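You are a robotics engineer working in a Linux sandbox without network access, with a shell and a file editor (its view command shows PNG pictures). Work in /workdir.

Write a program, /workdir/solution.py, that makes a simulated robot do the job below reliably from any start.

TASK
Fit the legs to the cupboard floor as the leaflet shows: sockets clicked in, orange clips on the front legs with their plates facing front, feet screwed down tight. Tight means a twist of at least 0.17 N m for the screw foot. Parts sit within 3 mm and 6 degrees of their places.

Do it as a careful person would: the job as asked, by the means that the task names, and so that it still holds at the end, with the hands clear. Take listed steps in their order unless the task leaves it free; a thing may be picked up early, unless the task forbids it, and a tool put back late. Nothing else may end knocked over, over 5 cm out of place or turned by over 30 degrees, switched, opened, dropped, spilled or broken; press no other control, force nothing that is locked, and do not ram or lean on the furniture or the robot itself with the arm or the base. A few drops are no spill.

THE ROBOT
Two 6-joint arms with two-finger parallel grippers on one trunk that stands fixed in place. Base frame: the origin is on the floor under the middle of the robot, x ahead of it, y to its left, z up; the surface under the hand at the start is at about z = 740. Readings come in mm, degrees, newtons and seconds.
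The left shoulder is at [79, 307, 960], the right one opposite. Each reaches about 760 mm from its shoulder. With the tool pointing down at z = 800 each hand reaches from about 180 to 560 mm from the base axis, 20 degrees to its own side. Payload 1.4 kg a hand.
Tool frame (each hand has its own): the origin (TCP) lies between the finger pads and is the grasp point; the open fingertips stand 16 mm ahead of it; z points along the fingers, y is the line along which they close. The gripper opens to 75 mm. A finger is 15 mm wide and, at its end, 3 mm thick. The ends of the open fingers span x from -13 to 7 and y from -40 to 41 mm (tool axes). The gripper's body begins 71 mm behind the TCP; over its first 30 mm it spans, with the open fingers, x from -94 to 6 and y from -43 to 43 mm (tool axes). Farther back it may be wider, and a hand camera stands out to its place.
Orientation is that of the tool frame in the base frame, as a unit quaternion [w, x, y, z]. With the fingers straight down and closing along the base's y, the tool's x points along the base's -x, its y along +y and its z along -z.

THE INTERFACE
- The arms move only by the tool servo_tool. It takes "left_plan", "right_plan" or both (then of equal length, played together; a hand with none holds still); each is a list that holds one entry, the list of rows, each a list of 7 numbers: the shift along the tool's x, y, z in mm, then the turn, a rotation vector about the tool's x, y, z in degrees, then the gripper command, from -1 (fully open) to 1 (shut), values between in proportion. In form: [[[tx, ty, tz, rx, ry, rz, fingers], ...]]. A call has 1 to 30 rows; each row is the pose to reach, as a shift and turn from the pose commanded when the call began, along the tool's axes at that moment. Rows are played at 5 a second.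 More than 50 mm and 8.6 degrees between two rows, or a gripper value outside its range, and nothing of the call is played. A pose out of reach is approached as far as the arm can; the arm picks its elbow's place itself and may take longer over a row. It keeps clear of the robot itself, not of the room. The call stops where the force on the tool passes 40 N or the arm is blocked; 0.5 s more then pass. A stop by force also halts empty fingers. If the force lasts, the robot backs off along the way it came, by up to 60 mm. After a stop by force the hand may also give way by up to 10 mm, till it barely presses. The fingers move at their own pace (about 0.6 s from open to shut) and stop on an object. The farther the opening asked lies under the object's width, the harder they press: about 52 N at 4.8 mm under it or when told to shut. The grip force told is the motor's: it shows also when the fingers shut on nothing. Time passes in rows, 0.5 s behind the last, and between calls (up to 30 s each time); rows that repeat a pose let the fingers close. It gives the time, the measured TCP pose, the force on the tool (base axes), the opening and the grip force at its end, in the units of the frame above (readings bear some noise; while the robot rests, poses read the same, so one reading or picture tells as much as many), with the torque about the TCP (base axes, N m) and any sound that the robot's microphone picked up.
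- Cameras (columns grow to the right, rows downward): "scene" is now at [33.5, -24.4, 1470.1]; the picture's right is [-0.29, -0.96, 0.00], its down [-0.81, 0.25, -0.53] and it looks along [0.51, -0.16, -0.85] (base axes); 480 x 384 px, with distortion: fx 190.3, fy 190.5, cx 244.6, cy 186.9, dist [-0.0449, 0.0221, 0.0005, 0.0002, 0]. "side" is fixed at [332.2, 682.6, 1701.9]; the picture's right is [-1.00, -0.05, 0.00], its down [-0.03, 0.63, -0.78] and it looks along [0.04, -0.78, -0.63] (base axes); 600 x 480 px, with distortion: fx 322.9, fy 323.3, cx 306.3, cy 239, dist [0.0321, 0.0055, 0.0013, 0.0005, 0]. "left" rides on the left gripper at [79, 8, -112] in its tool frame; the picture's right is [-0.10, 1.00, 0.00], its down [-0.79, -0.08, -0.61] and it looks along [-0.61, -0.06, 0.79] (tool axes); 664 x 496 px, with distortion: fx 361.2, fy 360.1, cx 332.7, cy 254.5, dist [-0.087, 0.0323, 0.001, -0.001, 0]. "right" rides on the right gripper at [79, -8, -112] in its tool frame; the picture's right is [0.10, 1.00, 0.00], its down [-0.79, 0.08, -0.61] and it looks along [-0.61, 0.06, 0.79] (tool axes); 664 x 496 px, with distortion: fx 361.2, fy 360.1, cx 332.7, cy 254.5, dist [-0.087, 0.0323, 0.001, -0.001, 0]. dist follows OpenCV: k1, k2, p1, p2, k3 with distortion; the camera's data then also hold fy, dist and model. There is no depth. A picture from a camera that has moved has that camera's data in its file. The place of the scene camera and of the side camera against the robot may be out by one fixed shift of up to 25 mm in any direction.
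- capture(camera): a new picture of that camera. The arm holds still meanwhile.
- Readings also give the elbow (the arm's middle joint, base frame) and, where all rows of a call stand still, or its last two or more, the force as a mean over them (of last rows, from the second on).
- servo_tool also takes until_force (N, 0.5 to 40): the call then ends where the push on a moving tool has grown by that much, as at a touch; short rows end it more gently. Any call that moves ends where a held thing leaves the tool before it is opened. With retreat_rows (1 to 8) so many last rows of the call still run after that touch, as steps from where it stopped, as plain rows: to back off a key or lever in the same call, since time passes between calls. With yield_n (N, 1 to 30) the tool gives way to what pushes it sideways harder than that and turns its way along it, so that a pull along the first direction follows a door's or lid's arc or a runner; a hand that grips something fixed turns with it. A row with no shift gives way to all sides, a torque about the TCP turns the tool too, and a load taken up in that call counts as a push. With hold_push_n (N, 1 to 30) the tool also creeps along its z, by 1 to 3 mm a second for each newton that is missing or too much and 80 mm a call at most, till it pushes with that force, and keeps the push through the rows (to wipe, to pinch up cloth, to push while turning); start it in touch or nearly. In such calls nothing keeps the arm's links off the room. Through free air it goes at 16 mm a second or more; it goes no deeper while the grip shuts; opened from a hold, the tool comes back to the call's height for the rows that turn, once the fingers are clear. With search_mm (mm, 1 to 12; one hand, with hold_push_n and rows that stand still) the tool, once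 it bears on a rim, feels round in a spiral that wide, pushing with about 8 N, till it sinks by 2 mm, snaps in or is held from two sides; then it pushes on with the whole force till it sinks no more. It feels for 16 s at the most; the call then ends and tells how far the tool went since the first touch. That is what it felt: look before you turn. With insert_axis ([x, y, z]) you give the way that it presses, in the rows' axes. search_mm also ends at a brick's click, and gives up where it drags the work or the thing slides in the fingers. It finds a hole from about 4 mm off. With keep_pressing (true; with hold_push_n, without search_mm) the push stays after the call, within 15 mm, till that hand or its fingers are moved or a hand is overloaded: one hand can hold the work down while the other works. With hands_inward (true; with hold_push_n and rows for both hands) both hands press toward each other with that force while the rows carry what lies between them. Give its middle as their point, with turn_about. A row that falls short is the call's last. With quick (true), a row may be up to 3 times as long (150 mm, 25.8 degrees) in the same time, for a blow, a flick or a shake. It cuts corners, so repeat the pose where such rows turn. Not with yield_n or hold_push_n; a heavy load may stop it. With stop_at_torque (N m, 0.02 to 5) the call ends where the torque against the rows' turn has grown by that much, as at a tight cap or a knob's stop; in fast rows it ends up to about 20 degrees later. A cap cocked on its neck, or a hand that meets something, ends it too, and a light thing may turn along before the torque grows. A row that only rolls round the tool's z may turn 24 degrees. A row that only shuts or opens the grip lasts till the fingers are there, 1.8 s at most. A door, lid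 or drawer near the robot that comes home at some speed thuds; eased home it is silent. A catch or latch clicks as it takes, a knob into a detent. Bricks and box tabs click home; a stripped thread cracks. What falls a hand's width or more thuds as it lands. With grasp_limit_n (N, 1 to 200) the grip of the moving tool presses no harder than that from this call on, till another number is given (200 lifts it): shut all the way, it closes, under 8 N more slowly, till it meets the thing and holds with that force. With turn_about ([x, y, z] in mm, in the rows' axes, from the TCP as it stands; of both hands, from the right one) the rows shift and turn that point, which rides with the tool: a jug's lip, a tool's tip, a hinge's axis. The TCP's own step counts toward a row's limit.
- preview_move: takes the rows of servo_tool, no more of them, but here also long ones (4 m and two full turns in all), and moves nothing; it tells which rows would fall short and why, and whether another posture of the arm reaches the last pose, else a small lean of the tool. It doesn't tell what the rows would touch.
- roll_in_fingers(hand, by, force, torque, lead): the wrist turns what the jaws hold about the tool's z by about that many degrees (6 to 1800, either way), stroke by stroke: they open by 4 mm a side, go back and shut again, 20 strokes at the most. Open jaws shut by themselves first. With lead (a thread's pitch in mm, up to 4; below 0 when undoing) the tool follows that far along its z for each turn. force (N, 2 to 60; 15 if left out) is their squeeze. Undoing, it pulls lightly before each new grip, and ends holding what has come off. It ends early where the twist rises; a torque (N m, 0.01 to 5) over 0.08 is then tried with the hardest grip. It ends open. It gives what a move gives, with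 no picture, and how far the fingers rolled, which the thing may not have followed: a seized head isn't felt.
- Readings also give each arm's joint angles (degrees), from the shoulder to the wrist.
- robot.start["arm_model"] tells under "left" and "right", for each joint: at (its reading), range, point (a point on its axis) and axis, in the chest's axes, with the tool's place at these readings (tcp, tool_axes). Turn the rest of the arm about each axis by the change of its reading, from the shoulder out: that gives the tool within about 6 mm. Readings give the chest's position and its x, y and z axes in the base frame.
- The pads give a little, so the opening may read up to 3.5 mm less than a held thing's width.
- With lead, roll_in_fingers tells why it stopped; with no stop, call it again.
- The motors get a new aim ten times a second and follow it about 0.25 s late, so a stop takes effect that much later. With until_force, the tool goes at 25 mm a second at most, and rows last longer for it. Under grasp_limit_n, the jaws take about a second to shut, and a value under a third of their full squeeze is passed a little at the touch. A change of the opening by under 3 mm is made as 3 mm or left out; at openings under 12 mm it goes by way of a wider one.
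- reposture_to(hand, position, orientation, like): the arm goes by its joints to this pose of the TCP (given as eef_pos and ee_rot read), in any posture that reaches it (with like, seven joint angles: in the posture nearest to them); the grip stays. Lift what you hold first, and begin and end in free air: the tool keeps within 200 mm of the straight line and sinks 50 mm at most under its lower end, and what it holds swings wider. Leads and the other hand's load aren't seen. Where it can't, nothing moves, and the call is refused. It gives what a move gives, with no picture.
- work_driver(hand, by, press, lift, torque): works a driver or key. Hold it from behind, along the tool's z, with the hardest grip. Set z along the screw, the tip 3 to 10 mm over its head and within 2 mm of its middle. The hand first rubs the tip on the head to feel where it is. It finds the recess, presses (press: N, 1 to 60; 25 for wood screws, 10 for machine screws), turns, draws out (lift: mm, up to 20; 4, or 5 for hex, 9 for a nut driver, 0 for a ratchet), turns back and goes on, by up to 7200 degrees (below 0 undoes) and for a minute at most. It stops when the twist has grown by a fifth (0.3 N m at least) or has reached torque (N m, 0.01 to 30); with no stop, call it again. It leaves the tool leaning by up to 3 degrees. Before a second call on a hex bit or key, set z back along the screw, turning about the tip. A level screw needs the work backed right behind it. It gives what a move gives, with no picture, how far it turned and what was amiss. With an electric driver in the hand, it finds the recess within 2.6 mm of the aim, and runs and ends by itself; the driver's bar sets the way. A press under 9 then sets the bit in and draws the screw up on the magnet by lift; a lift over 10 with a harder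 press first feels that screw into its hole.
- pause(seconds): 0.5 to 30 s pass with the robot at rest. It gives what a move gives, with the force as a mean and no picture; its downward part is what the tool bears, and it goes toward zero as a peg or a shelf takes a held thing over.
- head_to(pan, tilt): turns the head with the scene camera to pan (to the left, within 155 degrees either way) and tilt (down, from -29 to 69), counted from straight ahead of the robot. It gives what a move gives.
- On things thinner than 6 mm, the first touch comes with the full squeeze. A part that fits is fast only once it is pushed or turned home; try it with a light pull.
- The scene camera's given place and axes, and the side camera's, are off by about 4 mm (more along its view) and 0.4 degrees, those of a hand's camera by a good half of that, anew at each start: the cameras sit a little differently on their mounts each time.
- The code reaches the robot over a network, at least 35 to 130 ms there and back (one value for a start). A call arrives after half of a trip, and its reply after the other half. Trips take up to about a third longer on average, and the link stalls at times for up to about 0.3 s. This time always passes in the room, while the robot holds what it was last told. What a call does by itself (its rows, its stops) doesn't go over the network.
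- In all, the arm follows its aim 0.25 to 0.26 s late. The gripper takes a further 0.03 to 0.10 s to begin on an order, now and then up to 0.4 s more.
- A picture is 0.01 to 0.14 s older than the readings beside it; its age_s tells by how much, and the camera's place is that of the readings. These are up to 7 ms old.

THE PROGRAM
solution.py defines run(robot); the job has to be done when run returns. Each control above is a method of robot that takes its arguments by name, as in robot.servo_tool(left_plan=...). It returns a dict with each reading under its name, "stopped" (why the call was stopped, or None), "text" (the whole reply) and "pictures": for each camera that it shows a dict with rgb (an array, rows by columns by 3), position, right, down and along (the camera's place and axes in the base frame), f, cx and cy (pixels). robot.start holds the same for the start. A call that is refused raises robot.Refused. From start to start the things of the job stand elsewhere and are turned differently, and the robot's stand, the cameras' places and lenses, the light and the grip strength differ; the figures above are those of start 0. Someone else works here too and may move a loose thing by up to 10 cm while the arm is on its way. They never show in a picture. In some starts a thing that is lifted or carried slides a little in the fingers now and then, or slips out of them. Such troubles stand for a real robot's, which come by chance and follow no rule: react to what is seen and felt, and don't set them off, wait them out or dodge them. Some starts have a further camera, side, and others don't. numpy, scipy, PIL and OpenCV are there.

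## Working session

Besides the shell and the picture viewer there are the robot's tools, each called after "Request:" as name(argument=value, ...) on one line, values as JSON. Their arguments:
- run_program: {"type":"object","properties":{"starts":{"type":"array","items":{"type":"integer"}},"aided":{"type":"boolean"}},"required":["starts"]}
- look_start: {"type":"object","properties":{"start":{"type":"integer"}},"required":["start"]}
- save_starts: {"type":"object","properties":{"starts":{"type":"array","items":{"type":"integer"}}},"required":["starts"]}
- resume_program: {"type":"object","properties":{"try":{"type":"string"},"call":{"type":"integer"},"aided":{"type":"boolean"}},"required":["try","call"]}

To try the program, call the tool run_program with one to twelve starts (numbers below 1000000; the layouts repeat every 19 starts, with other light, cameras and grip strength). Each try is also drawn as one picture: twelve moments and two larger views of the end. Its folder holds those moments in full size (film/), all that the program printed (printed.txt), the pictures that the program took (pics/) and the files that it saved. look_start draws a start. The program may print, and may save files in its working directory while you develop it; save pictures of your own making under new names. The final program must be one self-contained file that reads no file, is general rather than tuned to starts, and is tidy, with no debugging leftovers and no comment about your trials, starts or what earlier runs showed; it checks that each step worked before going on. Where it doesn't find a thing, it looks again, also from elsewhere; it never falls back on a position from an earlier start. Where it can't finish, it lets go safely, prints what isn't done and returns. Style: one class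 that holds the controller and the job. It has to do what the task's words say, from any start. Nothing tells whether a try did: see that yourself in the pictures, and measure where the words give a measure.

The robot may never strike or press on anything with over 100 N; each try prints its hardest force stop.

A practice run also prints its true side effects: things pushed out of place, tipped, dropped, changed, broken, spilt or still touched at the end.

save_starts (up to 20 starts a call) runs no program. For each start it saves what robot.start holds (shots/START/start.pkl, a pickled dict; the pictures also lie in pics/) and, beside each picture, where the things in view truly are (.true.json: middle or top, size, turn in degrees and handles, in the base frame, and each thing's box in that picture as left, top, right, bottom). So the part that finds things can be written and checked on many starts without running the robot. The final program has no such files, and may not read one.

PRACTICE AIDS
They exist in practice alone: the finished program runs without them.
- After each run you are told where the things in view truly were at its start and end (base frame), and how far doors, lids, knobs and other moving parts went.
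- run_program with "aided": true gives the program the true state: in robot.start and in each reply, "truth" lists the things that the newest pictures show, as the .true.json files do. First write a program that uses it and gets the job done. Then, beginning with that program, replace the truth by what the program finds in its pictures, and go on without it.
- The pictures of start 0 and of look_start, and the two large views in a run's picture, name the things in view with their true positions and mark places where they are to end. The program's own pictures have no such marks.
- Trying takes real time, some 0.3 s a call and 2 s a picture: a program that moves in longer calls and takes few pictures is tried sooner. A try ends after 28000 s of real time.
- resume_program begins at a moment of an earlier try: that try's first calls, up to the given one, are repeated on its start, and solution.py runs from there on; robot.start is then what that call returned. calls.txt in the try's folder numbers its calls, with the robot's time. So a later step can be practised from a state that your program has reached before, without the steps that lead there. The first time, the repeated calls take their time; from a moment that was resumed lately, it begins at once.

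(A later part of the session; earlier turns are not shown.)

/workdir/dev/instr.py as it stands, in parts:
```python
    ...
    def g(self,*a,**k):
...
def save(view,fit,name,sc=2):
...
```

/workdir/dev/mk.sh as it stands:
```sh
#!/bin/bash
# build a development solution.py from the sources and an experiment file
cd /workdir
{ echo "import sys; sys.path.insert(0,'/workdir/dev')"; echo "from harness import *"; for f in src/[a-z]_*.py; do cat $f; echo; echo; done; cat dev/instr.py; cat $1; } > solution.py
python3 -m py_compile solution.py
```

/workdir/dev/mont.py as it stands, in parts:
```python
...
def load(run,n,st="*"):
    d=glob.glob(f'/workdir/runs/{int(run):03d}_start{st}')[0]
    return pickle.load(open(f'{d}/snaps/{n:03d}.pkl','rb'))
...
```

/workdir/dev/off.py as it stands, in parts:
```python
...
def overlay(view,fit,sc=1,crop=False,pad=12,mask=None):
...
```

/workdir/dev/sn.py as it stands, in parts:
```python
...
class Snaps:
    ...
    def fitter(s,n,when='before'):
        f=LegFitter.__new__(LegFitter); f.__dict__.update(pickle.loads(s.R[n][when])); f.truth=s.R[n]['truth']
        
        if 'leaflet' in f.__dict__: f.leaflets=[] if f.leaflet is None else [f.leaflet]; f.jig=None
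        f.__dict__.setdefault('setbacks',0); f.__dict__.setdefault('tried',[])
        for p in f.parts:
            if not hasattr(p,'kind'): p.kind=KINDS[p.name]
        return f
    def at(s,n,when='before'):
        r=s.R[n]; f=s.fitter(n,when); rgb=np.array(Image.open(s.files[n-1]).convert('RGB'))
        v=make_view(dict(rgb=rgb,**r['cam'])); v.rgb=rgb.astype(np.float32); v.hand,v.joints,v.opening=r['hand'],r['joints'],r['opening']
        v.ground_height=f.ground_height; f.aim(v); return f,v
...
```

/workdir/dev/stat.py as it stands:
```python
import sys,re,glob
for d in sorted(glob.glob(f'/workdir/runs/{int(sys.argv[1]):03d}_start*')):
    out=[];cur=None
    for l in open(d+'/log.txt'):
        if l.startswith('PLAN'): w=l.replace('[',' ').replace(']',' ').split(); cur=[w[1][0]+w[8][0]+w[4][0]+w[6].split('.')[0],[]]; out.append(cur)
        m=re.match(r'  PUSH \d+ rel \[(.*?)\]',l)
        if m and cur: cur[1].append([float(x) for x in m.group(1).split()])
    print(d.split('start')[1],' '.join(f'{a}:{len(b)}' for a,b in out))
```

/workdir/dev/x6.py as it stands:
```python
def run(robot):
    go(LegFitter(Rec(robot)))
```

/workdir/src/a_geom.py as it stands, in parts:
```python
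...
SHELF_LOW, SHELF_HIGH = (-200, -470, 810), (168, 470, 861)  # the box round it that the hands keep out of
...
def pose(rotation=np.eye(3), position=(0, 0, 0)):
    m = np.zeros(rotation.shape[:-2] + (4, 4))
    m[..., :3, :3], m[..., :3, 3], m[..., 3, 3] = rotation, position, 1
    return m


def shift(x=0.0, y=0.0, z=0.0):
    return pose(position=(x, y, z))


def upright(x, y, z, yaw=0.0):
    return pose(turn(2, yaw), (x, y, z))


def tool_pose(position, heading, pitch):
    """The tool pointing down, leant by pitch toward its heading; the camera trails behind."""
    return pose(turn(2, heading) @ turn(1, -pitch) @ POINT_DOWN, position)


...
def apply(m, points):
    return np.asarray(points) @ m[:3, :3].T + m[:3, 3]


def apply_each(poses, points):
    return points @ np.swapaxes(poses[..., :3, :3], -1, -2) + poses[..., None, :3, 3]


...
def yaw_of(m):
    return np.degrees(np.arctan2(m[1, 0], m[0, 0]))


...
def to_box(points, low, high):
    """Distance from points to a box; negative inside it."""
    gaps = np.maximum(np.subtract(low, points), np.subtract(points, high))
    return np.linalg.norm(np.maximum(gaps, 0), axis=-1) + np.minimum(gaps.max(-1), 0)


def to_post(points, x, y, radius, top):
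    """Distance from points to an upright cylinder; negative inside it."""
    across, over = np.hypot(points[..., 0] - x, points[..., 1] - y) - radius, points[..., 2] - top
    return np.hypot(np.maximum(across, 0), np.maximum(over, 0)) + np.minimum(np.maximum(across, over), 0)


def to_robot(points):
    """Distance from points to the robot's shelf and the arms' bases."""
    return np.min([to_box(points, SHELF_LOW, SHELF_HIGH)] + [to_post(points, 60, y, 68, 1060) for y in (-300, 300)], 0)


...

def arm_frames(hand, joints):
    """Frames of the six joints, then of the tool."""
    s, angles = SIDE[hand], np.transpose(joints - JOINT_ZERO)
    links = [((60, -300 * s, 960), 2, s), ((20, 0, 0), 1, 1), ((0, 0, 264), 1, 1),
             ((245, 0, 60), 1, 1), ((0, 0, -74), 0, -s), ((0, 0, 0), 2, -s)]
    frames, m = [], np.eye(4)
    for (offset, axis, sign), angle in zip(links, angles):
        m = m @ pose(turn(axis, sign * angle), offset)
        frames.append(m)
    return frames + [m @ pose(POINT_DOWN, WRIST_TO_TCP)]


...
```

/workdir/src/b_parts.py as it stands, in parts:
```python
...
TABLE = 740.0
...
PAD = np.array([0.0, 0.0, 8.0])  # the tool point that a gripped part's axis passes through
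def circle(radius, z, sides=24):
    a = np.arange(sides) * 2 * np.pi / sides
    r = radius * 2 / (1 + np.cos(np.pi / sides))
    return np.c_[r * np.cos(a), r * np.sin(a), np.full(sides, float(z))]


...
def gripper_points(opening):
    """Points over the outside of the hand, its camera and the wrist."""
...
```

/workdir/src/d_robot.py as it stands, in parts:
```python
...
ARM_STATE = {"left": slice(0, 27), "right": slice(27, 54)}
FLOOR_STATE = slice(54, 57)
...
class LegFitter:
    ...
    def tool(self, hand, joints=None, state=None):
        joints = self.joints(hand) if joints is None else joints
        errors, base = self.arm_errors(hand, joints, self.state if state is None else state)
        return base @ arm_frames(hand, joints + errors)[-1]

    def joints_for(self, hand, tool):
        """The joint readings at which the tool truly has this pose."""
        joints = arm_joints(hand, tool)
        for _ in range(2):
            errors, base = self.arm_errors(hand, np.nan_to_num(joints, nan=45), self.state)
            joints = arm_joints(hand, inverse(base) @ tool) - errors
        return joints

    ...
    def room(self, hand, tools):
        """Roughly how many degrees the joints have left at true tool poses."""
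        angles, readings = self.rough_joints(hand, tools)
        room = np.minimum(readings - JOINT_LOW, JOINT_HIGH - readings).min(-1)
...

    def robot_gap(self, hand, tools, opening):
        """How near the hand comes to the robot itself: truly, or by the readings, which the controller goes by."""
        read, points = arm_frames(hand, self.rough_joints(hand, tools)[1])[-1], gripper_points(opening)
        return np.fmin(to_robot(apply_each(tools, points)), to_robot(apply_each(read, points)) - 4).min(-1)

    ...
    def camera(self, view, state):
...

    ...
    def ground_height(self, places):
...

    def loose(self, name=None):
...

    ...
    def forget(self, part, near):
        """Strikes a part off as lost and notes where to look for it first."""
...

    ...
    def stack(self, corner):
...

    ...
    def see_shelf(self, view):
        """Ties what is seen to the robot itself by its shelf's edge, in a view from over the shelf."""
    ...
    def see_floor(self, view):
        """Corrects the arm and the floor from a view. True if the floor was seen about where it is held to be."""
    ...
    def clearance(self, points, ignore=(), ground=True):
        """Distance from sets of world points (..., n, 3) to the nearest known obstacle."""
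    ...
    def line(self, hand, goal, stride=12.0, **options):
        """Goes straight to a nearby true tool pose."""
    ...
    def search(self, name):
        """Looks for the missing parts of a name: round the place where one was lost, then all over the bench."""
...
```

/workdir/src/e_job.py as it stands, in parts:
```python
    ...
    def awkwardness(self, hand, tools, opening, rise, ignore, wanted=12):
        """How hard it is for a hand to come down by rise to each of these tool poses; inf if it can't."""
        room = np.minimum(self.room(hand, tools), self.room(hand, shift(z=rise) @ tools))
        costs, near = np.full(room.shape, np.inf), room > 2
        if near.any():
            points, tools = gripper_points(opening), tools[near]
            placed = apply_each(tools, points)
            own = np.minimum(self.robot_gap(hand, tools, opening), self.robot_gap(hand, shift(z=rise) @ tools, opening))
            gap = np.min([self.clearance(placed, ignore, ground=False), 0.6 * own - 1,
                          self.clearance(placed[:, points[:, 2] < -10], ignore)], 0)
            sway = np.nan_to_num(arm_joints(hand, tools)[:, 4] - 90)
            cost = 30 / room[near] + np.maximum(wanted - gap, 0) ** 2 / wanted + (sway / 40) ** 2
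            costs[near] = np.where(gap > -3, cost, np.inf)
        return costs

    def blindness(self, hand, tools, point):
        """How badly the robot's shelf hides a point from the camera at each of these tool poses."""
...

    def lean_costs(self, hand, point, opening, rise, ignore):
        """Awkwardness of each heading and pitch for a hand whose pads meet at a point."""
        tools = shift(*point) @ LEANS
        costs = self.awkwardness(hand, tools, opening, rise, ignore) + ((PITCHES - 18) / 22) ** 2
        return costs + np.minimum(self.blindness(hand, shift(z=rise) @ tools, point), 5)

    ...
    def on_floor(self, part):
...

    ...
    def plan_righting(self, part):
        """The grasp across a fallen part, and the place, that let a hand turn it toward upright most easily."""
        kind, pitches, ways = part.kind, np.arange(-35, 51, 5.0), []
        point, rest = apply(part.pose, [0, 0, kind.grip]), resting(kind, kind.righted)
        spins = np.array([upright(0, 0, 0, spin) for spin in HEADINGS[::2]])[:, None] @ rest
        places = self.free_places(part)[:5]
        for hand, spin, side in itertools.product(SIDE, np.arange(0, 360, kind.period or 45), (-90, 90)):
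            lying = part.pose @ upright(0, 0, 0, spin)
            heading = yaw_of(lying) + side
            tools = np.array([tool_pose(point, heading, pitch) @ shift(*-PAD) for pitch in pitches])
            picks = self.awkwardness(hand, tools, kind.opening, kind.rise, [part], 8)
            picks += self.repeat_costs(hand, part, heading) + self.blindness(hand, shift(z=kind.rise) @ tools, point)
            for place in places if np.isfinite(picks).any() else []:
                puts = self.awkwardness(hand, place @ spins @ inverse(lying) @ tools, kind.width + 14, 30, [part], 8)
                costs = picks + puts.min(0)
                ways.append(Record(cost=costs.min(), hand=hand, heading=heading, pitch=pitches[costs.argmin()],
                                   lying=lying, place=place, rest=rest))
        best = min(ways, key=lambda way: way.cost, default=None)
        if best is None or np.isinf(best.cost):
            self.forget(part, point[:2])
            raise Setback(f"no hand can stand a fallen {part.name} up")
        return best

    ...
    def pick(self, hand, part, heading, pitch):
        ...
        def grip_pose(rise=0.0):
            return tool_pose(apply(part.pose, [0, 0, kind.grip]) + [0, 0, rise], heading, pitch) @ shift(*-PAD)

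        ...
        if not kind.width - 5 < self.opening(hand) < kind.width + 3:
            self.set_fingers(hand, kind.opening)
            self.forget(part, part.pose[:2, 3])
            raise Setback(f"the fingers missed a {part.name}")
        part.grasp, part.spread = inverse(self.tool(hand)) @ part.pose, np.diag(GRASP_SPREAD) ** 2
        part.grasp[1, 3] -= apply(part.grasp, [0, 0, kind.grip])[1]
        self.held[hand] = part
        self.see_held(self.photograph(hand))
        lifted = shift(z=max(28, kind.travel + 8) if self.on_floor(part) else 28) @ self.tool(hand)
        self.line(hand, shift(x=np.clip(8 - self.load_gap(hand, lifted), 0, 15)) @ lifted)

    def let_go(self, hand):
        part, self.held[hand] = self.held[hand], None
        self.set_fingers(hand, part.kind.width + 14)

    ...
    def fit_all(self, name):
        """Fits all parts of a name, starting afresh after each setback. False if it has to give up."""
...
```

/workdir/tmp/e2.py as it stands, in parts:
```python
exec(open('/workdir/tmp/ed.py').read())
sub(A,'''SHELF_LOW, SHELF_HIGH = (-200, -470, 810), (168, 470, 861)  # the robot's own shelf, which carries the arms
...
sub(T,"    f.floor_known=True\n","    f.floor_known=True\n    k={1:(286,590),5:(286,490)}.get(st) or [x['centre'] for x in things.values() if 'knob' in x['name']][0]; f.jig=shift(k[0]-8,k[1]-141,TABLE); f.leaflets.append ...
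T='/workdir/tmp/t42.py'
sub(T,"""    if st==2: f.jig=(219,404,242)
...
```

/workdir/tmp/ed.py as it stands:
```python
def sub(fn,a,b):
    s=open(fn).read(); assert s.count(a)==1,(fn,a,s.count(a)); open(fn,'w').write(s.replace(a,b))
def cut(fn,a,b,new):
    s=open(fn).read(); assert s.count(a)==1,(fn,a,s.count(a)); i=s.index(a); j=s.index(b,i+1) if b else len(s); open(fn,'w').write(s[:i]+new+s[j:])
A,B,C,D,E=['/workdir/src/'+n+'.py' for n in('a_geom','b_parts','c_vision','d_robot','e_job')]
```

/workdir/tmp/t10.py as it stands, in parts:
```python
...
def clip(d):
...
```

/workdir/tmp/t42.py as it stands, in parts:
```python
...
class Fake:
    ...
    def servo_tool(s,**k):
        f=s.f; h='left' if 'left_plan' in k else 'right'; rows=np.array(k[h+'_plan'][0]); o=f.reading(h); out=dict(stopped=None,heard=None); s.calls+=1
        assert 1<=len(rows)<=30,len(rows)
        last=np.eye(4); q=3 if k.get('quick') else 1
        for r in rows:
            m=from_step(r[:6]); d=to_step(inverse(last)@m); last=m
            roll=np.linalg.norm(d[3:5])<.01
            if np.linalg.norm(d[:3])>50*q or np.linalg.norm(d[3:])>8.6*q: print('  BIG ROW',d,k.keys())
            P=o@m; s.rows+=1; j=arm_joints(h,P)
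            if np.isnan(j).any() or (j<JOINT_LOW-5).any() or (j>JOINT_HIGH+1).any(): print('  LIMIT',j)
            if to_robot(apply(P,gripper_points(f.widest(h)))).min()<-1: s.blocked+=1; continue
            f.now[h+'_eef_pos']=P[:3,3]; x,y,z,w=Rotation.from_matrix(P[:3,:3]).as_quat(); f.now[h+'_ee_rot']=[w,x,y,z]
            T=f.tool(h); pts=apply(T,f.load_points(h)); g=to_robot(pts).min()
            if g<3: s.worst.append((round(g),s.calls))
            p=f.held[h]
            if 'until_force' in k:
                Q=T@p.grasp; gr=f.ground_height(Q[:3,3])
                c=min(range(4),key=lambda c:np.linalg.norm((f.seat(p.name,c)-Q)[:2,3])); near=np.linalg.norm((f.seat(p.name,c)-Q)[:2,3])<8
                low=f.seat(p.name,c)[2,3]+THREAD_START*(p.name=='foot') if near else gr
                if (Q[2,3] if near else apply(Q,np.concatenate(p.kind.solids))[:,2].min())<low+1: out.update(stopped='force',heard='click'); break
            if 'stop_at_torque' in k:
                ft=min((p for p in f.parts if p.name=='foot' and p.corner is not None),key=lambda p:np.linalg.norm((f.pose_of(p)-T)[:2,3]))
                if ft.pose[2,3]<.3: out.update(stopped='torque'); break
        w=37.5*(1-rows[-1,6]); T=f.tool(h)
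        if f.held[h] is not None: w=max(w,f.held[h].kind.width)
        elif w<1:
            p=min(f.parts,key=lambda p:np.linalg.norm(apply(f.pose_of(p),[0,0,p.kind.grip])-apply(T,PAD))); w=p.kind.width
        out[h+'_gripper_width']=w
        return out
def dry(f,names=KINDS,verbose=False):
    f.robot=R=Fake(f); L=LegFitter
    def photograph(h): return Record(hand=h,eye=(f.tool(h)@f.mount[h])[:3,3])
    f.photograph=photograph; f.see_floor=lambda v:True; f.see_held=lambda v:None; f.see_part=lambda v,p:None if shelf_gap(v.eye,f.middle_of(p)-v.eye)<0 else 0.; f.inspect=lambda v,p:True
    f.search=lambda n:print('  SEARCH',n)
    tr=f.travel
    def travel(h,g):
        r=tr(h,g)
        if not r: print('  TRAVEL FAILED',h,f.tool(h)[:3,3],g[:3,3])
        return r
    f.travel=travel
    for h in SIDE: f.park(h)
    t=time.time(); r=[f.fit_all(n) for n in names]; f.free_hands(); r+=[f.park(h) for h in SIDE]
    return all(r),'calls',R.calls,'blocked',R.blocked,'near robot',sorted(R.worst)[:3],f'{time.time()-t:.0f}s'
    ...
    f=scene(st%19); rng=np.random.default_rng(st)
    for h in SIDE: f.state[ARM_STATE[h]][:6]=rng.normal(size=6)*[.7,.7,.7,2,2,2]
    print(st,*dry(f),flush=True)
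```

```bash
cd /workdir && cat > tmp/t44.py <<'EOF'
exec(open('/workdir/dev/sn.py').read())
P=pickle.load(open('/workdir/runs/017_start13/prev.pkl','rb')); import re
zs=np.linspace(950,760,28); A=[];B=[]
def groups(T,op):
    pts=gripper_points(op); z=pts[:,2]
    G=[z>-16,(z<=-16)&(z>-46),(z<=-46)&(z>-96),(z<=-96)&(pts[:,0]>9)&(z>-135),(z<=-96)&~((pts[:,0]>9)&(z>-135))]
    d=to_box(apply_each(T,pts),SHELF_LOW,SHELF_HIGH)
    return np.stack([d[:,g].min(1) for g in G]+[np.min([to_post(apply_each(T,pts),60,y,68,1060) for y in(-300,300)],0).min(1)],1)
for hand,x,y,h,p,op,text in P:
    T=np.array([tool_pose((x,y,z),h,p) for z in zs]); g=groups(T,op)
    m=re.search(r'row (\d+): the arm would meet',text)
    if m: k=int(m.group(1))-1; A.append(np.r_[g[k],x,y,h,p,zs[k],op]); B+=[np.r_[r,x,y,h,p,z,op] for r,z in zip(g[:k],zs)]
    elif 'every row' in text: B+=[np.r_[r,x,y,h,p,z,op] for r,z in zip(g,zs)]
A=np.array(A);B=np.array(B); B=B[abs(B[:,7])<380]
for i,n in enumerate(['tips','fingers','body','camera','wrist','post']):
    only=A[(A[:,:6].argmin(1)==i)&(np.sort(A[:,:6],1)[:,1]>0)]
    print(n,'free',np.sort(B[:,i])[:10],'blocked alone',len(only),np.sort(only[:,i])[::-1][:10])
EOF
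python3 tmp/t44.py | cut -c1-300
```

```text
tips free [-5.2 -5.2 -5.1 -5.1 -5.  -4.9 -4.8 -4.8 -4.7 -4.6] blocked alone 76 [-2.  -2.4 -3.1 -3.2 -3.4 -3.6 -3.7 -3.7 -3.7 -3.8]
fingers free [-7.4 -6.9 -6.9 -6.9 -6.6 -6.3 -6.3 -6.3 -6.2 -5.7] blocked alone 17 [-1.1 -2.4 -2.7 -3.3 -3.5 -4.5 -5.  -5.8 -7.1 -7.6]
body free [-12.5 -12.5 -12.5 -12.  -12.  -12.  -11.7 -11.7 -11.7 -11.7] blocked alone 1 [-0.6]
camera free [-21.3 -20.4 -19.7 -13.5 -13.3 -12.6 -12.5 -11.9 -11.9 -11.9] blocked alone 56 [ -1.9  -7.9  -8.3  -9.   -9.3  -9.7  -9.8 -10.  -10.2 -10.7]
wrist free [21.3 21.3 22.7 23.7 26.  27.1 27.4 28.9 29.4 29.5] blocked alone 0 []
post free [-43.2 -38.2 -36.2 -33.5 -29.8 -29.8 -29.1 -28.5 -28.5 -28.4] blocked alone 19 [ -9.1 -10.  -12.9 -13.2 -14.2 -15.1 -17.3 -17.7 -17.8 -20.3]
```

```bash
cd /workdir && cat > tmp/t50.py <<'EOF'
exec(open('/workdir/dev/sn.py').read())
for run,st in ((18,20),(18,21),(18,23),(18,24),(18,27),(18,33),(16,1),(16,2),(16,8),(16,11),(16,13),(16,16)):
    S=Snaps(run,st); n=max(S.R)-3; f=S.fitter(n); 
    fl=[x for k in range(n,0,-1) for x in S.R[k]['truth'] or [] if x['name']=='cupboard floor'][0]; d=f.state[FLOOR_STATE]-[*fl['centre'][:2],fl['yaw']]
    o=[]
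    for h,y in(('right',-178),('left',315)):
        T=tool_pose((181,y,796),0,-25); R=arm_frames(h,f.joints_for(h,T))[-1]; e=(R-T)[:3,3]; e[0]+=d[0]-np.radians(d[2])*(y-f.state[55]); o+=[f.state[ARM_STATE[h]][:6],e]
    print(st,*o)
EOF
python3 tmp/t50.py | cut -c1-300
```

```text
20 [-0.2  0.   0.1 -0.2 -2.   2. ] [ 3.5 -2.5 -0.8] [-0.1  0.5 -0.7  1.3 -0.2 -2.7] [-5.3 -2.9  0.7]
21 [-0.4  0.6  0.5  0.1 -1.9  1.3] [-1.3  0.5 -2.2] [ 0.1  0.2 -0.1  0.3  0.9  0.8] [-3.4 -3.7 -1.2]
23 [-0.9  0.5 -0.   1.5  0.7 -7.6] [-3.9  8.9 -0.2] [ 0.6  0.4 -0.  -4.5 -1.7 -2.3] [2.1 4.2 9.8]
24 [ 0.1 -0.2  0.2 -0.4  0.8 -0.9] [-1.1  1.6  0.5] [ 0.4  0.4  0.  -2.1  1.5  2. ] [-1.4 -1.6  3.6]
27 [ 0.1  0.4  0.   2.5  2.2 -1.2] [-6.9  9.5 -0.7] [ 0.1  0.3 -0.2  0.3 -1.5  1.2] [-1.   3.3  1.1]
33 [ 0.   0.4 -0.4  3.5  1.2  1. ] [-5.5  4.6 -1.9] [ 0.9  0.9 -0.6  0.1  2.1 -1.9] [-5.2 -4.9  0.4]
1 [-0.3  0.2 -0.1 -0.1 -1.9  1.8] [-2.  -3.1 -0.9] [-0.5  0.4 -0.9  1.4 -0.2 -2.8] [-1.8 -3.1  0.8]
2 [-0.3  0.5  0.5  0.2 -2.1  1.4] [-3.1  0.3 -2.3] [0.2 0.2 0.3 0.  0.9 0.9] [-6.3 -3.3 -1.5]
8 [-0.2  0.2  0.5  2.1  2.1 -1.2] [-5.4 10.6 -1.7] [ 0.4  0.1  0.   0.1 -1.7  1.2] [-1.4  4.1  0.2]
11 [-1.   0.2 -0.1  1.2 -0.5 -0.6] [-5.1  1.7 -1.2] [ 1.1 -0.  -0.  -4.8  3.1  5.5] [ 5.4 -3.2 11.2]
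13 [-0.2 -0.2  0.3 -0.2 -2.3 -0.1] [-0.7 -2.3 -1.9] [-0.3  0.1  0.1  2.5  0.3 -2.4] [-3.2 -3.3 -4.3]
16 [-0.8  0.  -0.2  3.1 -2.5 -1.4] [-1.7  3.3 -5.9] [ 0.7 -0.3  0.3  2.2  2.1  3.3] [-0.9 -2.  -4.2]
```

```bash
cd /workdir && cat > tmp/e3.py <<'EOF'
exec(open('/workdir/tmp/ed.py').read())
sub(D,"to_robot(apply_each(read, points)) - 4).min(-1)","to_robot(apply_each(read, points))).min(-1)")
sub(A,'''def arm_frames(''','''def lifted(tools, rise):
    """Tool poses raised by rise; close to the robot's shelf they come out from it as they go up."""
    tools = tools.copy()
    tools[..., 0, 3] += np.clip(SHELF_HIGH[0] + 40 - tools[..., 0, 3], 0, rise)
    tools[..., 2, 3] += rise
    return tools


def arm_frames(''')
cut(E,"        room = np.minimum(self.room(hand, tools), self.room(hand, shift(z=rise)","        costs, near =","        room = np.minimum(self.room(hand, tools), self.room(hand, lifted(tools, rise)))\n")
sub(E,"self.robot_gap(hand, shift(z=rise) @ tools, opening))","self.robot_gap(hand, lifted(tools, rise), opening))")
sub(E,"np.minimum(self.blindness(hand, shift(z=rise) @ tools, point), 5)","np.minimum(self.blindness(hand, lifted(tools, rise), point), 5)")
sub(E,"self.blindness(hand, shift(z=kind.rise) @ tools, point)","self.blindness(hand, lifted(tools, kind.rise), point)")
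sub(E,"return tool_pose(apply(part.pose, [0, 0, kind.grip]) + [0, 0, rise], heading, pitch) @ shift(*-PAD)","return lifted(tool_pose(apply(part.pose, [0, 0, kind.grip]), heading, pitch) @ shift(*-PAD), rise)")
cut(E,"        lifted = shift(z=max(28","    def let_go","""        self.line(hand, lifted(self.tool(hand), max(28, kind.travel + 8) if self.on_floor(part) else 28))

""")
T='/workdir/tmp/t42.py'
sub(T,".min()<-1: s.blocked",".min()<-3.5: s.blocked")
sub(T,"f.state[ARM_STATE[h]][:6]=rng.normal(size=6)*[.7,.7,.7,2,2,2]","f.state[ARM_STATE[h]][:9]=np.r_[rng.normal(size=6)*[.3,.3,.3,.3,1,2],rng.uniform(-8,8,3)]")
sub(T,"    print(st,*dry(f),flush=True)","""    if st>=100:
        for p in [f.parts[i] for i in rng.choice(len(f.parts),5,replace=False)]:
            for _ in range(100):
                a=rng.uniform(0,7); q=shift(*rng.uniform(40,100)*np.array([np.cos(a),np.sin(a),0]))@p.pose@upright(0,0,0,rng.uniform(-40,40)); r=p.kind.tiers[0][0]
                if 178<q[0,3] and np.hypot(q[0,3]-60,abs(q[1,3])-300)<650 and f.clearance(q[None,:3,3]+[0,0,5],[p],ground=False)>r+8 and (f.ground_height(q[:3,3]+circle(r+8,0))==TABLE).all(): p.pose=q; break
    f.search=lambda n:0
    print(st,*dry(f),flush=True)""")
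sub(T,"    f.search=lambda n:print('  SEARCH',n)\n","    fg=f.forget\n    def forget(p,near): print('  FORGET',p.name,p.pose[:3,3],yaw_of(p.pose).round(),'floor',f.state[54:],'jig',f.jig[:2,3],[(q.name,q.pose[:2,3]) for q in f.loose() if q is not p and np.linalg.norm((q.pose-p.pose)[:2,3])<90]); fg(p,near); f.setbacks=99\n    f.forget=forget\n")
sub(T,"r=[f.fit_all(n) for n in names]","r=[all(f.fit_all(n) for n in names)]")
EOF
python3 tmp/e3.py; (timeout 570 python3 tmp/t42.py 4 8 14 23 27 33 42 46 52 100 101 102 103 104 105 106 107 108 > tmp/o1.txt 2>&1 & timeout 570 python3 tmp/t42.py $(seq 109 127) > tmp/o2.txt 2>&1; wait); cat tmp/o1.txt tmp/o2.txt | cut -c1-260 | head -80
```

```text
4 True calls 481 blocked 0 near robot [] 29s
8 True calls 476 blocked 0 near robot [] 29s
14 True calls 496 blocked 2 near robot [] 35s
23 True calls 481 blocked 0 near robot [] 34s
27 True calls 480 blocked 0 near robot [] 34s
33 True calls 489 blocked 0 near robot [] 34s
42 True calls 482 blocked 0 near robot [] 32s
46 True calls 474 blocked 0 near robot [] 34s
52 True calls 488 blocked 0 near robot [] 31s
100 True calls 484 blocked 0 near robot [] 29s
101 True calls 479 blocked 0 near robot [] 22s
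102 True calls 486 blocked 0 near robot [] 29s
103 True calls 472 blocked 0 near robot [] 28s
104 True calls 486 blocked 0 near robot [] 23s
105 True calls 486 blocked 0 near robot [] 21s
106 True calls 510 blocked 0 near robot [] 19s
107 True calls 498 blocked 0 near robot [] 23s
108 True calls 486 blocked 0 near robot [] 25s
109 True calls 486 blocked 0 near robot [] 30s
110 True calls 488 blocked 0 near robot [] 25s
111 True calls 497 blocked 0 near robot [] 22s
112 True calls 478 blocked 0 near robot [] 32s
113 True calls 506 blocked 0 near robot [] 23s
114 True calls 518 blocked 0 near robot [] 27s
115 True calls 478 blocked 0 near robot [] 35s
116 True calls 487 blocked 0 near robot [] 32s
117 True calls 479 blocked 0 near robot [] 30s
118 True calls 483 blocked 0 near robot [] 32s
119 True calls 481 blocked 0 near robot [] 28s
120 True calls 478 blocked 0 near robot [] 23s
121 True calls 477 blocked 0 near robot [] 31s
122 True calls 474 blocked 0 near robot [] 28s
123 True calls 493 blocked 0 near robot [] 23s
124 True calls 481 blocked 0 near robot [] 20s
125 True calls 512 blocked 0 near robot [] 20s
126 True calls 498 blocked 0 near robot [] 23s
127 True calls 497 blocked 0 near robot [] 25s
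```

```bash
cd /workdir && dev/mk.sh dev/x6.py
```

```text
(no output)
```

Request:
run_program(starts=[33,23,21,20,38,47], aided=true)

```text
start 33: the program ran to its end; ended at 697 s after 475 calls; force stops 4, the hardest at 52 N; side effects: none; picture: runs/019_start33/film.png
truly, at the start (base frame, mm): cupboard floor middle [367.0, -9.0, 749.0], turned -84.0 degrees; cabinet leg middle [181.0, -178.0, 786.0], turned -83.0 degrees; cabinet leg middle [241.0, -216.0, 786.0], turned -69.0 degrees; cabinet leg middle [315.0, -214.0, 786.0], turned -75.0 degrees; cabinet leg middle [482.0, -262.0, 786.0], turned -92.0 degrees; plinth clip middle [223.0, -317.0, 748.0], turned -73.0 degrees; plinth clip middle [406.0, -241.0, 748.0], turned -148.0 degrees; leg socket middle [215.0, 198.0, 757.0], turned -96.0 degrees; screw foot middle [209.0, 304.0, 756.0], turned -163.0 degrees; leg socket middle [296.0, 211.0, 757.0], turned -98.0 degrees; screw foot middle [295.0, 302.0, 756.0], turned -78.0 degrees; leg socket middle [389.0, 242.0, 757.0], turned -94.0 degrees; screw foot middle [394.0, 318.0, 756.0], turned 96.0 degrees; leg socket middle [491.0, 207.0, 757.0], turned -74.0 degrees; screw foot middle [609.0, 253.0, 756.0], turned 85.0 degrees; star knob middle [286.0, 490.0, 832.0], turned -90.0 degrees
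truly, at the end (base frame, mm): cupboard floor middle [375.0, -16.0, 749.0], turned -81.0 degrees; cabinet leg middle [181.0, -178.0, 786.0], turned -83.0 degrees; cabinet leg middle [312.0, -132.0, 811.0], turned 9.0 degrees; cabinet leg middle [284.0, 76.0, 809.0], turned 9.0 degrees; cabinet leg middle [475.0, -106.0, 809.0], turned -81.0 degrees; plinth clip middle [223.0, -317.0, 748.0], turned -73.0 degrees; plinth clip middle [406.0, -241.0, 748.0], turned -148.0 degrees; leg socket middle [284.0, 76.0, 765.0], turned -171.0 degrees; screw foot middle [209.0, 304.0, 756.0], turned -163.0 degrees; leg socket middle [475.0, -106.0, 766.0], turned -171.0 degrees; screw foot middle [295.0, 302.0, 756.0], turned -78.0 degrees; leg socket middle [316.0, -131.0, 768.0], turned -171.0 degrees; screw foot middle [394.0, 318.0, 756.0], turned 96.0 degrees; leg socket middle [442.0, 101.0, 766.0], turned -81.0 degrees; screw foot middle [609.0, 253.0, 756.0], turned 85.0 degrees; star knob middle [286.0, 490.0, 832.0], turned -90.0 degrees
Trying again: the fingers did not get round a leg.
Trying again: the fingers did not get round a leg.
Trying again: the fingers did not get round a leg.
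Trying again: the fingers did not get round a leg.
Trying again: the way to a leg is blocked.
Trying again: the fingers did not get round a leg.
Trying again: a leg has to be taken another way.
Trying again: the fingers did not get round a leg.
Trying again: the fingers did not get round a leg.
Trying again: the way to a leg is blocked.
Not done: 1 x leg, 2 x clip, 4 x foot

start 23: the program ran to its end; ended at 1057 s after 715 calls; force stops 0; side effects: none; picture: runs/019_start23/film.png
truly, at the start (base frame, mm): cupboard floor middle [346.0, 35.0, 749.0], turned -90.0 degrees; cabinet leg middle [227.0, -155.0, 786.0], turned -74.0 degrees; cabinet leg middle [292.0, -184.0, 786.0], turned -89.0 degrees; cabinet leg middle [407.0, -154.0, 786.0], turned -75.0 degrees; cabinet leg middle [480.0, -190.0, 786.0], turned -9.0 degrees; plinth clip middle [279.0, -252.0, 748.0], turned -51.0 degrees; plinth clip middle [394.0, -245.0, 748.0], turned -136.0 degrees; leg socket middle [208.0, 260.0, 757.0], turned -102.0 degrees; screw foot middle [181.0, 341.0, 756.0], turned 106.0 degrees; leg socket middle [294.0, 257.0, 757.0], turned -78.0 degrees; screw foot middle [350.0, 386.0, 756.0], turned 51.0 degrees; leg socket middle [382.0, 298.0, 757.0], turned -101.0 degrees; screw foot middle [563.0, 321.0, 756.0], turned 3.0 degrees; leg socket middle [491.0, 238.0, 757.0], turned 24.0 degrees; screw foot middle [467.0, 439.0, 756.0], turned -134.0 degrees; star knob middle [286.0, 540.0, 832.0], turned -90.0 degrees
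truly, at the end (base frame, mm): cupboard floor middle [346.0, 35.0, 749.0], turned -90.0 degrees; cabinet leg middle [270.0, -70.0, 809.0], turned -1.0 degrees; cabinet leg middle [431.0, 140.0, 809.0], turned -92.0 degrees; cabinet leg middle [271.0, 140.0, 809.0], turned -2.0 degrees; cabinet leg middle [430.0, -70.0, 809.0], turned -1.0 degrees; plinth clip middle [262.0, -70.0, 807.0], turned -90.0 degrees; plinth clip middle [262.0, 140.0, 807.0], turned -91.0 degrees; leg socket middle [271.0, 140.0, 765.0], turned -90.0 degrees; screw foot middle [431.0, 140.0, 848.0], turned -14.0 degrees; leg socket middle [431.0, 140.0, 765.0], turned 0.0 degrees; screw foot middle [271.0, 140.0, 848.0], turned 87.0 degrees; leg socket middle [270.0, -70.0, 765.0], turned 180.0 degrees; screw foot middle [430.0, -70.0, 848.0], turned -45.0 degrees; leg socket middle [430.0, -70.0, 765.0], turned 0.0 degrees; screw foot middle [270.0, -70.0, 848.0], turned 144.0 degrees; star knob middle [286.0, 540.0, 832.0], turned -90.0 degrees
All legs are fitted.

start 21: the program ran to its end; ended at 1203 s after 800 calls; force stops 0; side effects: none; picture: runs/019_start21/film.png
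truly, at the start (base frame, mm): cupboard floor middle [327.0, -108.0, 749.0], turned -86.0 degrees; cabinet leg middle [204.0, -326.0, 786.0], turned -94.0 degrees; cabinet leg middle [337.0, -324.0, 786.0], turned -78.0 degrees; cabinet leg middle [405.0, -312.0, 786.0], turned 31.0 degrees; cabinet leg middle [514.0, -268.0, 786.0], turned -52.0 degrees; plinth clip middle [241.0, -412.0, 748.0], turned -72.0 degrees; plinth clip middle [419.0, -399.0, 748.0], turned -140.0 degrees; leg socket middle [214.0, 133.0, 757.0], turned -88.0 degrees; screw foot middle [210.0, 216.0, 756.0], turned 87.0 degrees; leg socket middle [309.0, 101.0, 757.0], turned -106.0 degrees; screw foot middle [333.0, 216.0, 756.0], turned -79.0 degrees; leg socket middle [384.0, 125.0, 757.0], turned -91.0 degrees; screw foot middle [606.0, 156.0, 756.0], turned 102.0 degrees; leg socket middle [494.0, 135.0, 757.0], turned -56.0 degrees; screw foot middle [436.0, 277.0, 756.0], turned 55.0 degrees; star knob middle [286.0, 390.0, 832.0], turned -90.0 degrees
truly, at the end (base frame, mm): cupboard floor middle [327.0, -108.0, 749.0], turned -86.0 degrees; cabinet leg middle [259.0, -218.0, 809.0], turned 92.0 degrees; cabinet leg middle [419.0, -207.0, 809.0], turned -88.0 degrees; cabinet leg middle [245.0, -8.0, 809.0], turned 92.0 degrees; cabinet leg middle [404.0, 2.0, 809.0], turned 3.0 degrees; plinth clip middle [251.0, -218.0, 807.0], turned -87.0 degrees; plinth clip middle [237.0, -9.0, 807.0], turned -85.0 degrees; leg socket middle [245.0, -8.0, 765.0], turned -86.0 degrees; screw foot middle [245.0, -8.0, 848.0], turned 107.0 degrees; leg socket middle [419.0, -207.0, 765.0], turned -176.0 degrees; screw foot middle [419.0, -207.0, 848.0], turned -158.0 degrees; leg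 socket middle [404.0, 3.0, 765.0], turned -86.0 degrees; screw foot middle [259.0, -218.0, 848.0], turned 50.0 degrees; leg socket middle [259.0, -218.0, 765.0], turned -86.0 degrees; screw foot middle [404.0, 2.0, 848.0], turned 12.0 degrees; star knob middle [286.0, 390.0, 832.0], turned -90.0 degrees
Trying again: the leg would not go in.
All legs are fitted.

start 20: the program ran to its end; ended at 1052 s after 714 calls; force stops 0; side effects: none; picture: runs/019_start20/film.png
truly, at the start (base frame, mm): cupboard floor middle [356.0, 87.0, 749.0], turned -13.0 degrees; cabinet leg middle [193.0, -142.0, 786.0], turned -55.0 degrees; cabinet leg middle [278.0, -112.0, 786.0], turned -102.0 degrees; cabinet leg middle [362.0, -107.0, 786.0], turned -84.0 degrees; cabinet leg middle [486.0, -165.0, 786.0], turned -70.0 degrees; plinth clip middle [278.0, -182.0, 748.0], turned -81.0 degrees; plinth clip middle [399.0, -176.0, 748.0], turned -146.0 degrees; screw foot middle [229.0, 395.0, 756.0], turned -164.0 degrees; leg socket middle [308.0, 291.0, 757.0], turned -97.0 degrees; screw foot middle [442.0, 402.0, 756.0], turned -98.0 degrees; leg socket middle [397.0, 288.0, 757.0], turned -90.0 degrees; screw foot middle [339.0, 394.0, 756.0], turned 139.0 degrees; leg socket middle [528.0, 309.0, 757.0], turned -89.0 degrees; screw foot middle [584.0, 397.0, 756.0], turned 105.0 degrees; star knob middle [286.0, 590.0, 832.0], turned -90.0 degrees; bridge bar middle [311.0, 590.0, 816.0], turned -90.0 degrees
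truly, at the end (base frame, mm): cupboard floor middle [357.0, 87.0, 749.0], turned -13.0 degrees; cabinet leg middle [238.0, 37.0, 809.0], turned -104.0 degrees; cabinet leg middle [478.0, 147.0, 809.0], turned -14.0 degrees; cabinet leg middle [443.0, -9.0, 809.0], turned -104.0 degrees; cabinet leg middle [273.0, 193.0, 809.0], turned -14.0 degrees; plinth clip middle [236.0, 29.0, 807.0], turned -13.0 degrees; plinth clip middle [440.0, -17.0, 807.0], turned -17.0 degrees; screw foot middle [273.0, 193.0, 848.0], turned 122.0 degrees; leg socket middle [273.0, 193.0, 765.0], turned 167.0 degrees; screw foot middle [478.0, 147.0, 848.0], turned -136.0 degrees; leg socket middle [443.0, -9.0, 765.0], turned -103.0 degrees; screw foot middle [238.0, 37.0, 848.0], turned 59.0 degrees; leg socket middle [478.0, 147.0, 765.0], turned -103.0 degrees; screw foot middle [443.0, -9.0, 848.0], turned 41.0 degrees; star knob middle [286.0, 590.0, 832.0], turned -90.0 degrees; bridge bar middle [311.0, 590.0, 816.0], turned -90.0 degrees
All legs are fitted.

start 38: the program ran to its end; ended at 1156 s after 808 calls; force stops 0; side effects: none; picture: runs/019_start38/film.png
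truly, at the start (base frame, mm): cupboard floor middle [453.0, -126.0, 749.0], turned -9.0 degrees; cabinet leg middle [295.0, -362.0, 786.0], turned -77.0 degrees; cabinet leg middle [411.0, -320.0, 786.0], turned -78.0 degrees; cabinet leg middle [485.0, -320.0, 786.0], turned -76.0 degrees; cabinet leg middle [559.0, -349.0, 786.0], turned -68.0 degrees; plinth clip middle [363.0, -406.0, 748.0], turned -86.0 degrees; plinth clip middle [442.0, -418.0, 748.0], turned -133.0 degrees; leg socket middle [326.0, 128.0, 757.0], turned -91.0 degrees; screw foot middle [544.0, 156.0, 756.0], turned 21.0 degrees; leg socket middle [401.0, 74.0, 757.0], turned -102.0 degrees; screw foot middle [437.0, 151.0, 756.0], turned 74.0 degrees; leg socket middle [486.0, 73.0, 757.0], turned -76.0 degrees; screw foot middle [692.0, 97.0, 756.0], turned 54.0 degrees; leg socket middle [579.0, 76.0, 757.0], turned -97.0 degrees; screw foot middle [517.0, 264.0, 756.0], turned 35.0 degrees; star knob middle [386.0, 390.0, 832.0], turned -90.0 degrees
truly, at the end (base frame, mm): cupboard floor middle [455.0, -125.0, 749.0], turned -9.0 degrees; cabinet leg middle [339.0, -182.0, 809.0], turned -10.0 degrees; cabinet leg middle [365.0, -24.0, 809.0], turned -11.0 degrees; cabinet leg middle [546.0, -216.0, 809.0], turned -101.0 degrees; cabinet leg middle [572.0, -58.0, 809.0], turned -11.0 degrees; plinth clip middle [544.0, -224.0, 807.0], turned -14.0 degrees; plinth clip middle [338.0, -190.0, 807.0], turned -7.0 degrees; leg socket middle [572.0, -58.0, 766.0], turned -99.0 degrees; screw foot middle [339.0, -182.0, 848.0], turned -23.0 degrees; leg socket middle [546.0, -216.0, 765.0], turned -99.0 degrees; screw foot middle [546.0, -216.0, 848.0], turned 32.0 degrees; leg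 socket middle [365.0, -24.0, 765.0], turned -99.0 degrees; screw foot middle [572.0, -58.0, 848.0], turned 35.0 degrees; leg socket middle [339.0, -182.0, 765.0], turned -99.0 degrees; screw foot middle [365.0, -24.0, 848.0], turned -5.0 degrees; star knob middle [386.0, 390.0, 832.0], turned -90.0 degrees
All legs are fitted.

start 47: the program ran to its end; ended at 1217 s after 811 calls; force stops 2, the hardest at 44 N; side effects: none; picture: runs/019_start47/film.png
truly, at the start (base frame, mm): cupboard floor middle [440.0, -52.0, 749.0], turned -88.0 degrees; cabinet leg middle [282.0, -288.0, 786.0], turned -97.0 degrees; cabinet leg middle [345.0, -269.0, 786.0], turned -60.0 degrees; cabinet leg middle [482.0, -268.0, 786.0], turned -90.0 degrees; cabinet leg middle [539.0, -267.0, 786.0], turned -108.0 degrees; plinth clip middle [361.0, -357.0, 748.0], turned -86.0 degrees; plinth clip middle [453.0, -364.0, 748.0], turned -129.0 degrees; leg socket middle [305.0, 166.0, 757.0], turned -91.0 degrees; screw foot middle [315.0, 232.0, 756.0], turned -90.0 degrees; leg socket middle [403.0, 145.0, 757.0], turned -86.0 degrees; screw foot middle [426.0, 245.0, 756.0], turned -110.0 degrees; leg socket middle [489.0, 168.0, 757.0], turned -95.0 degrees; screw foot middle [338.0, 303.0, 756.0], turned 98.0 degrees; leg socket middle [579.0, 189.0, 757.0], turned -98.0 degrees; screw foot middle [666.0, 223.0, 756.0], turned -17.0 degrees; star knob middle [386.0, 440.0, 832.0], turned -90.0 degrees
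truly, at the end (base frame, mm): cupboard floor middle [441.0, -52.0, 749.0], turned -88.0 degrees; cabinet leg middle [369.0, -159.0, 809.0], turned 1.0 degrees; cabinet leg middle [362.0, 50.0, 809.0], turned 0.0 degrees; cabinet leg middle [529.0, -155.0, 809.0], turned -90.0 degrees; cabinet leg middle [522.0, 55.0, 809.0], turned -90.0 degrees; plinth clip middle [355.0, 50.0, 807.0], turned -88.0 degrees; plinth clip middle [361.0, -160.0, 807.0], turned -89.0 degrees; leg socket middle [529.0, -155.0, 765.0], turned -178.0 degrees; screw foot middle [529.0, -155.0, 848.0], turned -143.0 degrees; leg socket middle [362.0, 50.0, 765.0], turned -88.0 degrees; screw foot middle [522.0, 55.0, 848.0], turned -124.0 degrees; leg socket middle [522.0, 55.0, 765.0], turned -88.0 degrees; screw foot middle [362.0, 50.0, 848.0], turned 6.0 degrees; leg socket middle [369.0, -159.0, 766.0], turned -178.0 degrees; screw foot middle [369.0, -159.0, 848.0], turned -64.0 degrees; star knob middle [386.0, 440.0, 832.0], turned -90.0 degrees
Trying again: the fingers missed a foot.
Trying again: the foot can't be brought over its corner.
All legs are fitted.
```

```bash
cd /workdir; python3 dev/stat.py 19; grep -h SHELF runs/019_*/log.txt | cut -c1-150; grep -n -E "PLAN|SETBACK|TRAVEL|FOUND leg" runs/019_start33/log.txt | cut -c1-140 | sed -n 1,34p
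```

```text
20 s3l20:1 s1l20:4 s2l10:1 s0l-10:1 l2r25:1 l1r20:1 l3l20:1 l0r-10:1 c1r20:1 c0r0:1 f3l20:1 f1l25:1 f0l15:1 f2l0:1
21 s1l25:1 s2l20:1 s3r20:1 s0l-10:1 l2r20:1 l0r15:1 l3r15:1 l1r-20:16 l1r15:1 c0r15:1 c1r-10:2 f2l20:1 f1l30:2 f3r35:1 f0l-15:1
23 s1l20:2 s3l25:1 s2l15:1 s0l-15:1 l0r20:1 l3r20:1 l2l25:1 l1r10:1 c0r20:1 c1r0:1 f1l25:1 f3l30:2 f0l10:1 f2l-30:1
33 s2l20:1 s1l20:1 s3r25:1 s0l-10:1 l3r20:1 l0r15:1 l1r10:1 l2r-25:0 l2r-25:0 l2l-35:0 lNr-15:0 l2r-35:0 l2r-35:0 l2r-35:0 l2r-35:0 l2l-35:0 l2r-25:0
38 s3r30:2 s1r25:1 s2l20:1 s0l30:1 l3r30:1 l1r25:1 l2r20:1 l0r15:1 c0r20:1 c1r20:1 f2l25:1 f1r35:1 f0l30:2 f3l50:2
47 s2l25:1 s0l15:5 s3r25:1 s1l30:4 l3r25:2 l0r20:1 l2r35:1 l1r15:1 c1r20:1 c0r20:1 f2l25:1 f3r35:1 f1l35:1 f0l0:0 f0l20:1 f0l0:1
SHELF 0.09 [23.3 -0.2  0.4 -0.   0.  -0.5] [353.5  90.2 -12.1] ([356.0, 87.0, 749.0], -13.0, 0)
SHELF 0.07 [12.9 -1.2  0.   0.   0.  -0.7] [354.8  90.9 -12.6] ([356.0, 87.0, 749.0], -13.0, 0)
SHELF 0.22 [22.1  6.9  0.  -0.1 -0.   3.7] [ 322.8 -105.2  -85.6] ([327.0, -108.0, 749.0], -86.0, 0)
SHELF 0.18 [17.1 -0.7  0.3  0.   0.  -0.3] [ 323.2 -104.1  -85.7] ([327.0, -108.0, 749.0], -86.0, 0)
SHELF 0.63 [ 6.5 -0.9  0.1 -0.  -0.  -1.2] [345.3  24.8 -91.2] ([346.0, 35.0, 749.0], -90.0, 0)
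SHELF 0.81 [17.5 -2.2  0.1  0.   0.  -1.2] [338.6  35.5 -90. ] ([346.0, 35.0, 749.0], -90.0, 0)
SHELF 0.24 [15.6 -0.6  0.1 -0.   0.  -0.5] [355.5 -10.1 -83.6] ([367.0, -9.0, 749.0], -84.0, 0)
SHELF 0.30 [10.7  7.6  0.  -0.   0.   4.2] [361.5  -6.4 -83.9] ([367.0, -9.0, 749.0], -84.0, 0)
SHELF 0.64 [13.2 -0.8  0.2 -0.   0.  -0.9] [ 455.  -130.4   -9.3] ([453.0, -126.0, 749.0], -9.0, 0)
SHELF 0.75 [13.5 -0.8  0.2  0.   0.  -0.4] [ 446.1 -124.9   -9.1] ([453.0, -126.0, 749.0], -9.0, 0)
SHELF 0.69 [10.6 -0.5  0.1 -0.   0.  -0.5] [440.7 -54.8 -88.4] ([440.0, -52.0, 749.0], -88.0, 0)
SHELF 0.78 [10.1 -0.1  0.2  0.   0.   0. ] [428.6 -51.8 -88.3] ([440.0, -52.0, 749.0], -88.0, 0)
57:FOUND leg [([311.0, -214.0], 15, 0), ([476.0, -264.0], -2, 0), ([236.0, -216.0], 20, 0)] 0.6s
70:FOUND leg [] 0.6s
79:FOUND leg [] 0.8s
85:PLAN socket [486.5 209.5] left -15.0 20.0 -> 2 cost 1.0 2.8s
102:PLAN socket [385.3 244.7] left 15.0 20.0 -> 1 cost 1.3 2.1s
119:PLAN socket [292.7 214.2] right 75.0 25.0 -> 3 cost 1.9 1.4s
136:PLAN socket [211.4 201.3] left -22.5 -10.0 -> 0 cost 4.8 0.8s
161:FOUND leg [] 0.5s
170:FOUND leg [] 0.7s
172:PLAN leg [ 476.  -263.8] right 15.0 20.0 -> 3 cost 1.1 2.1s
199:FOUND leg [] 0.3s
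208:FOUND leg [] 0.5s
210:PLAN leg [ 311.2 -213.8] right -15.0 15.0 -> 0 cost 1.6 1.6s
237:FOUND leg [([174.0, -176.0], 4, 0)] 0.3s
239:PLAN leg [ 236.3 -215.7] right -22.5 10.0 -> 1 cost 2.1 1.2s
258:PLAN leg [ 174.3 -175.7] right -15.0 -25.0 -> 2 cost 29.6 3.5s
265:SETBACK the fingers did not get round a leg # 408 p 117 572.3
267:PLAN leg [ 174.4 -177.2] right 15.0 -25.0 -> 2 cost 32.7 3.6s
274:SETBACK the fingers did not get round a leg # 416 p 118 584.2
277:PLAN leg [ 174.3 -176.3] left 22.5 -35.0 -> 2 cost 36.2 3.5s
288:SETBACK the fingers did not get round a leg # 426 p 119 603.1
291:PLAN leg [ 167.7 -177.7] right 0.0 -15.0 -> None cost 45.2 3.5s
303:SETBACK the fingers did not get round a leg # 438 p 121 624.5
306:PLAN leg [ 169.8 -175.4] right -15.0 -35.0 -> 2 cost 46.7 3.7s
307:TRAVEL FAILED right [ 208.  -176.6  864.6] [ 174.7 -176.6  813. ] # 439
308:SETBACK the way to a leg is blocked # 439 p 121 625.3
311:PLAN leg [ 169.8 -175.4] right -15.0 -35.0 -> 2 cost 52.7 3.6s
320:SETBACK the fingers did not get round a leg # 447 p 122 640.5
323:PLAN leg [ 174.7 -176.9] right 22.5 -35.0 -> 2 cost 47.6 3.5s
328:SETBACK a leg has to be taken another way # 452 p 124 648.7
331:PLAN leg [ 168.8 -174.5] right 15.0 -35.0 -> 2 cost 60.8 3.6s
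340:SETBACK the fingers did not get round a leg # 460 p 125 661.7
343:PLAN leg [ 174.4 -176.3] left 22.5 -35.0 -> 2 cost 42.5 3.4s
353:SETBACK the fingers did not get round a leg # 469 p 126 680.0
```

```bash
cd /workdir && cat > tmp/t51.py <<'EOF'
exec(open('/workdir/dev/sn.py').read())
ims=[]
for st,n in ((33,5),(33,16),(23,5),(47,16)):
    f,v=Snaps(19,st).at(n,'before'); f.see_floor(v); print(v.camera[:3,3]); m=f.measure; R=[]
    def meas(*a,**k): R.append(m(*a,**k)); return R[-1]
    f.measure=meas; rb=v.robot; f.see_shelf(v); ims.append(overlay(v,R[-1],mask=rb))
Image.fromarray(np.concatenate([np.concatenate(ims[:2],1),np.concatenate(ims[2:],1)])).save('tmp/a.png')
EOF
python3 tmp/t51.py
```

```text
[ 104.3 -140.  1047.1]
[ 106.7  139.6 1043.3]
[ 103.5 -140.6 1042. ]
[ 107.2  142.  1037.3]
```

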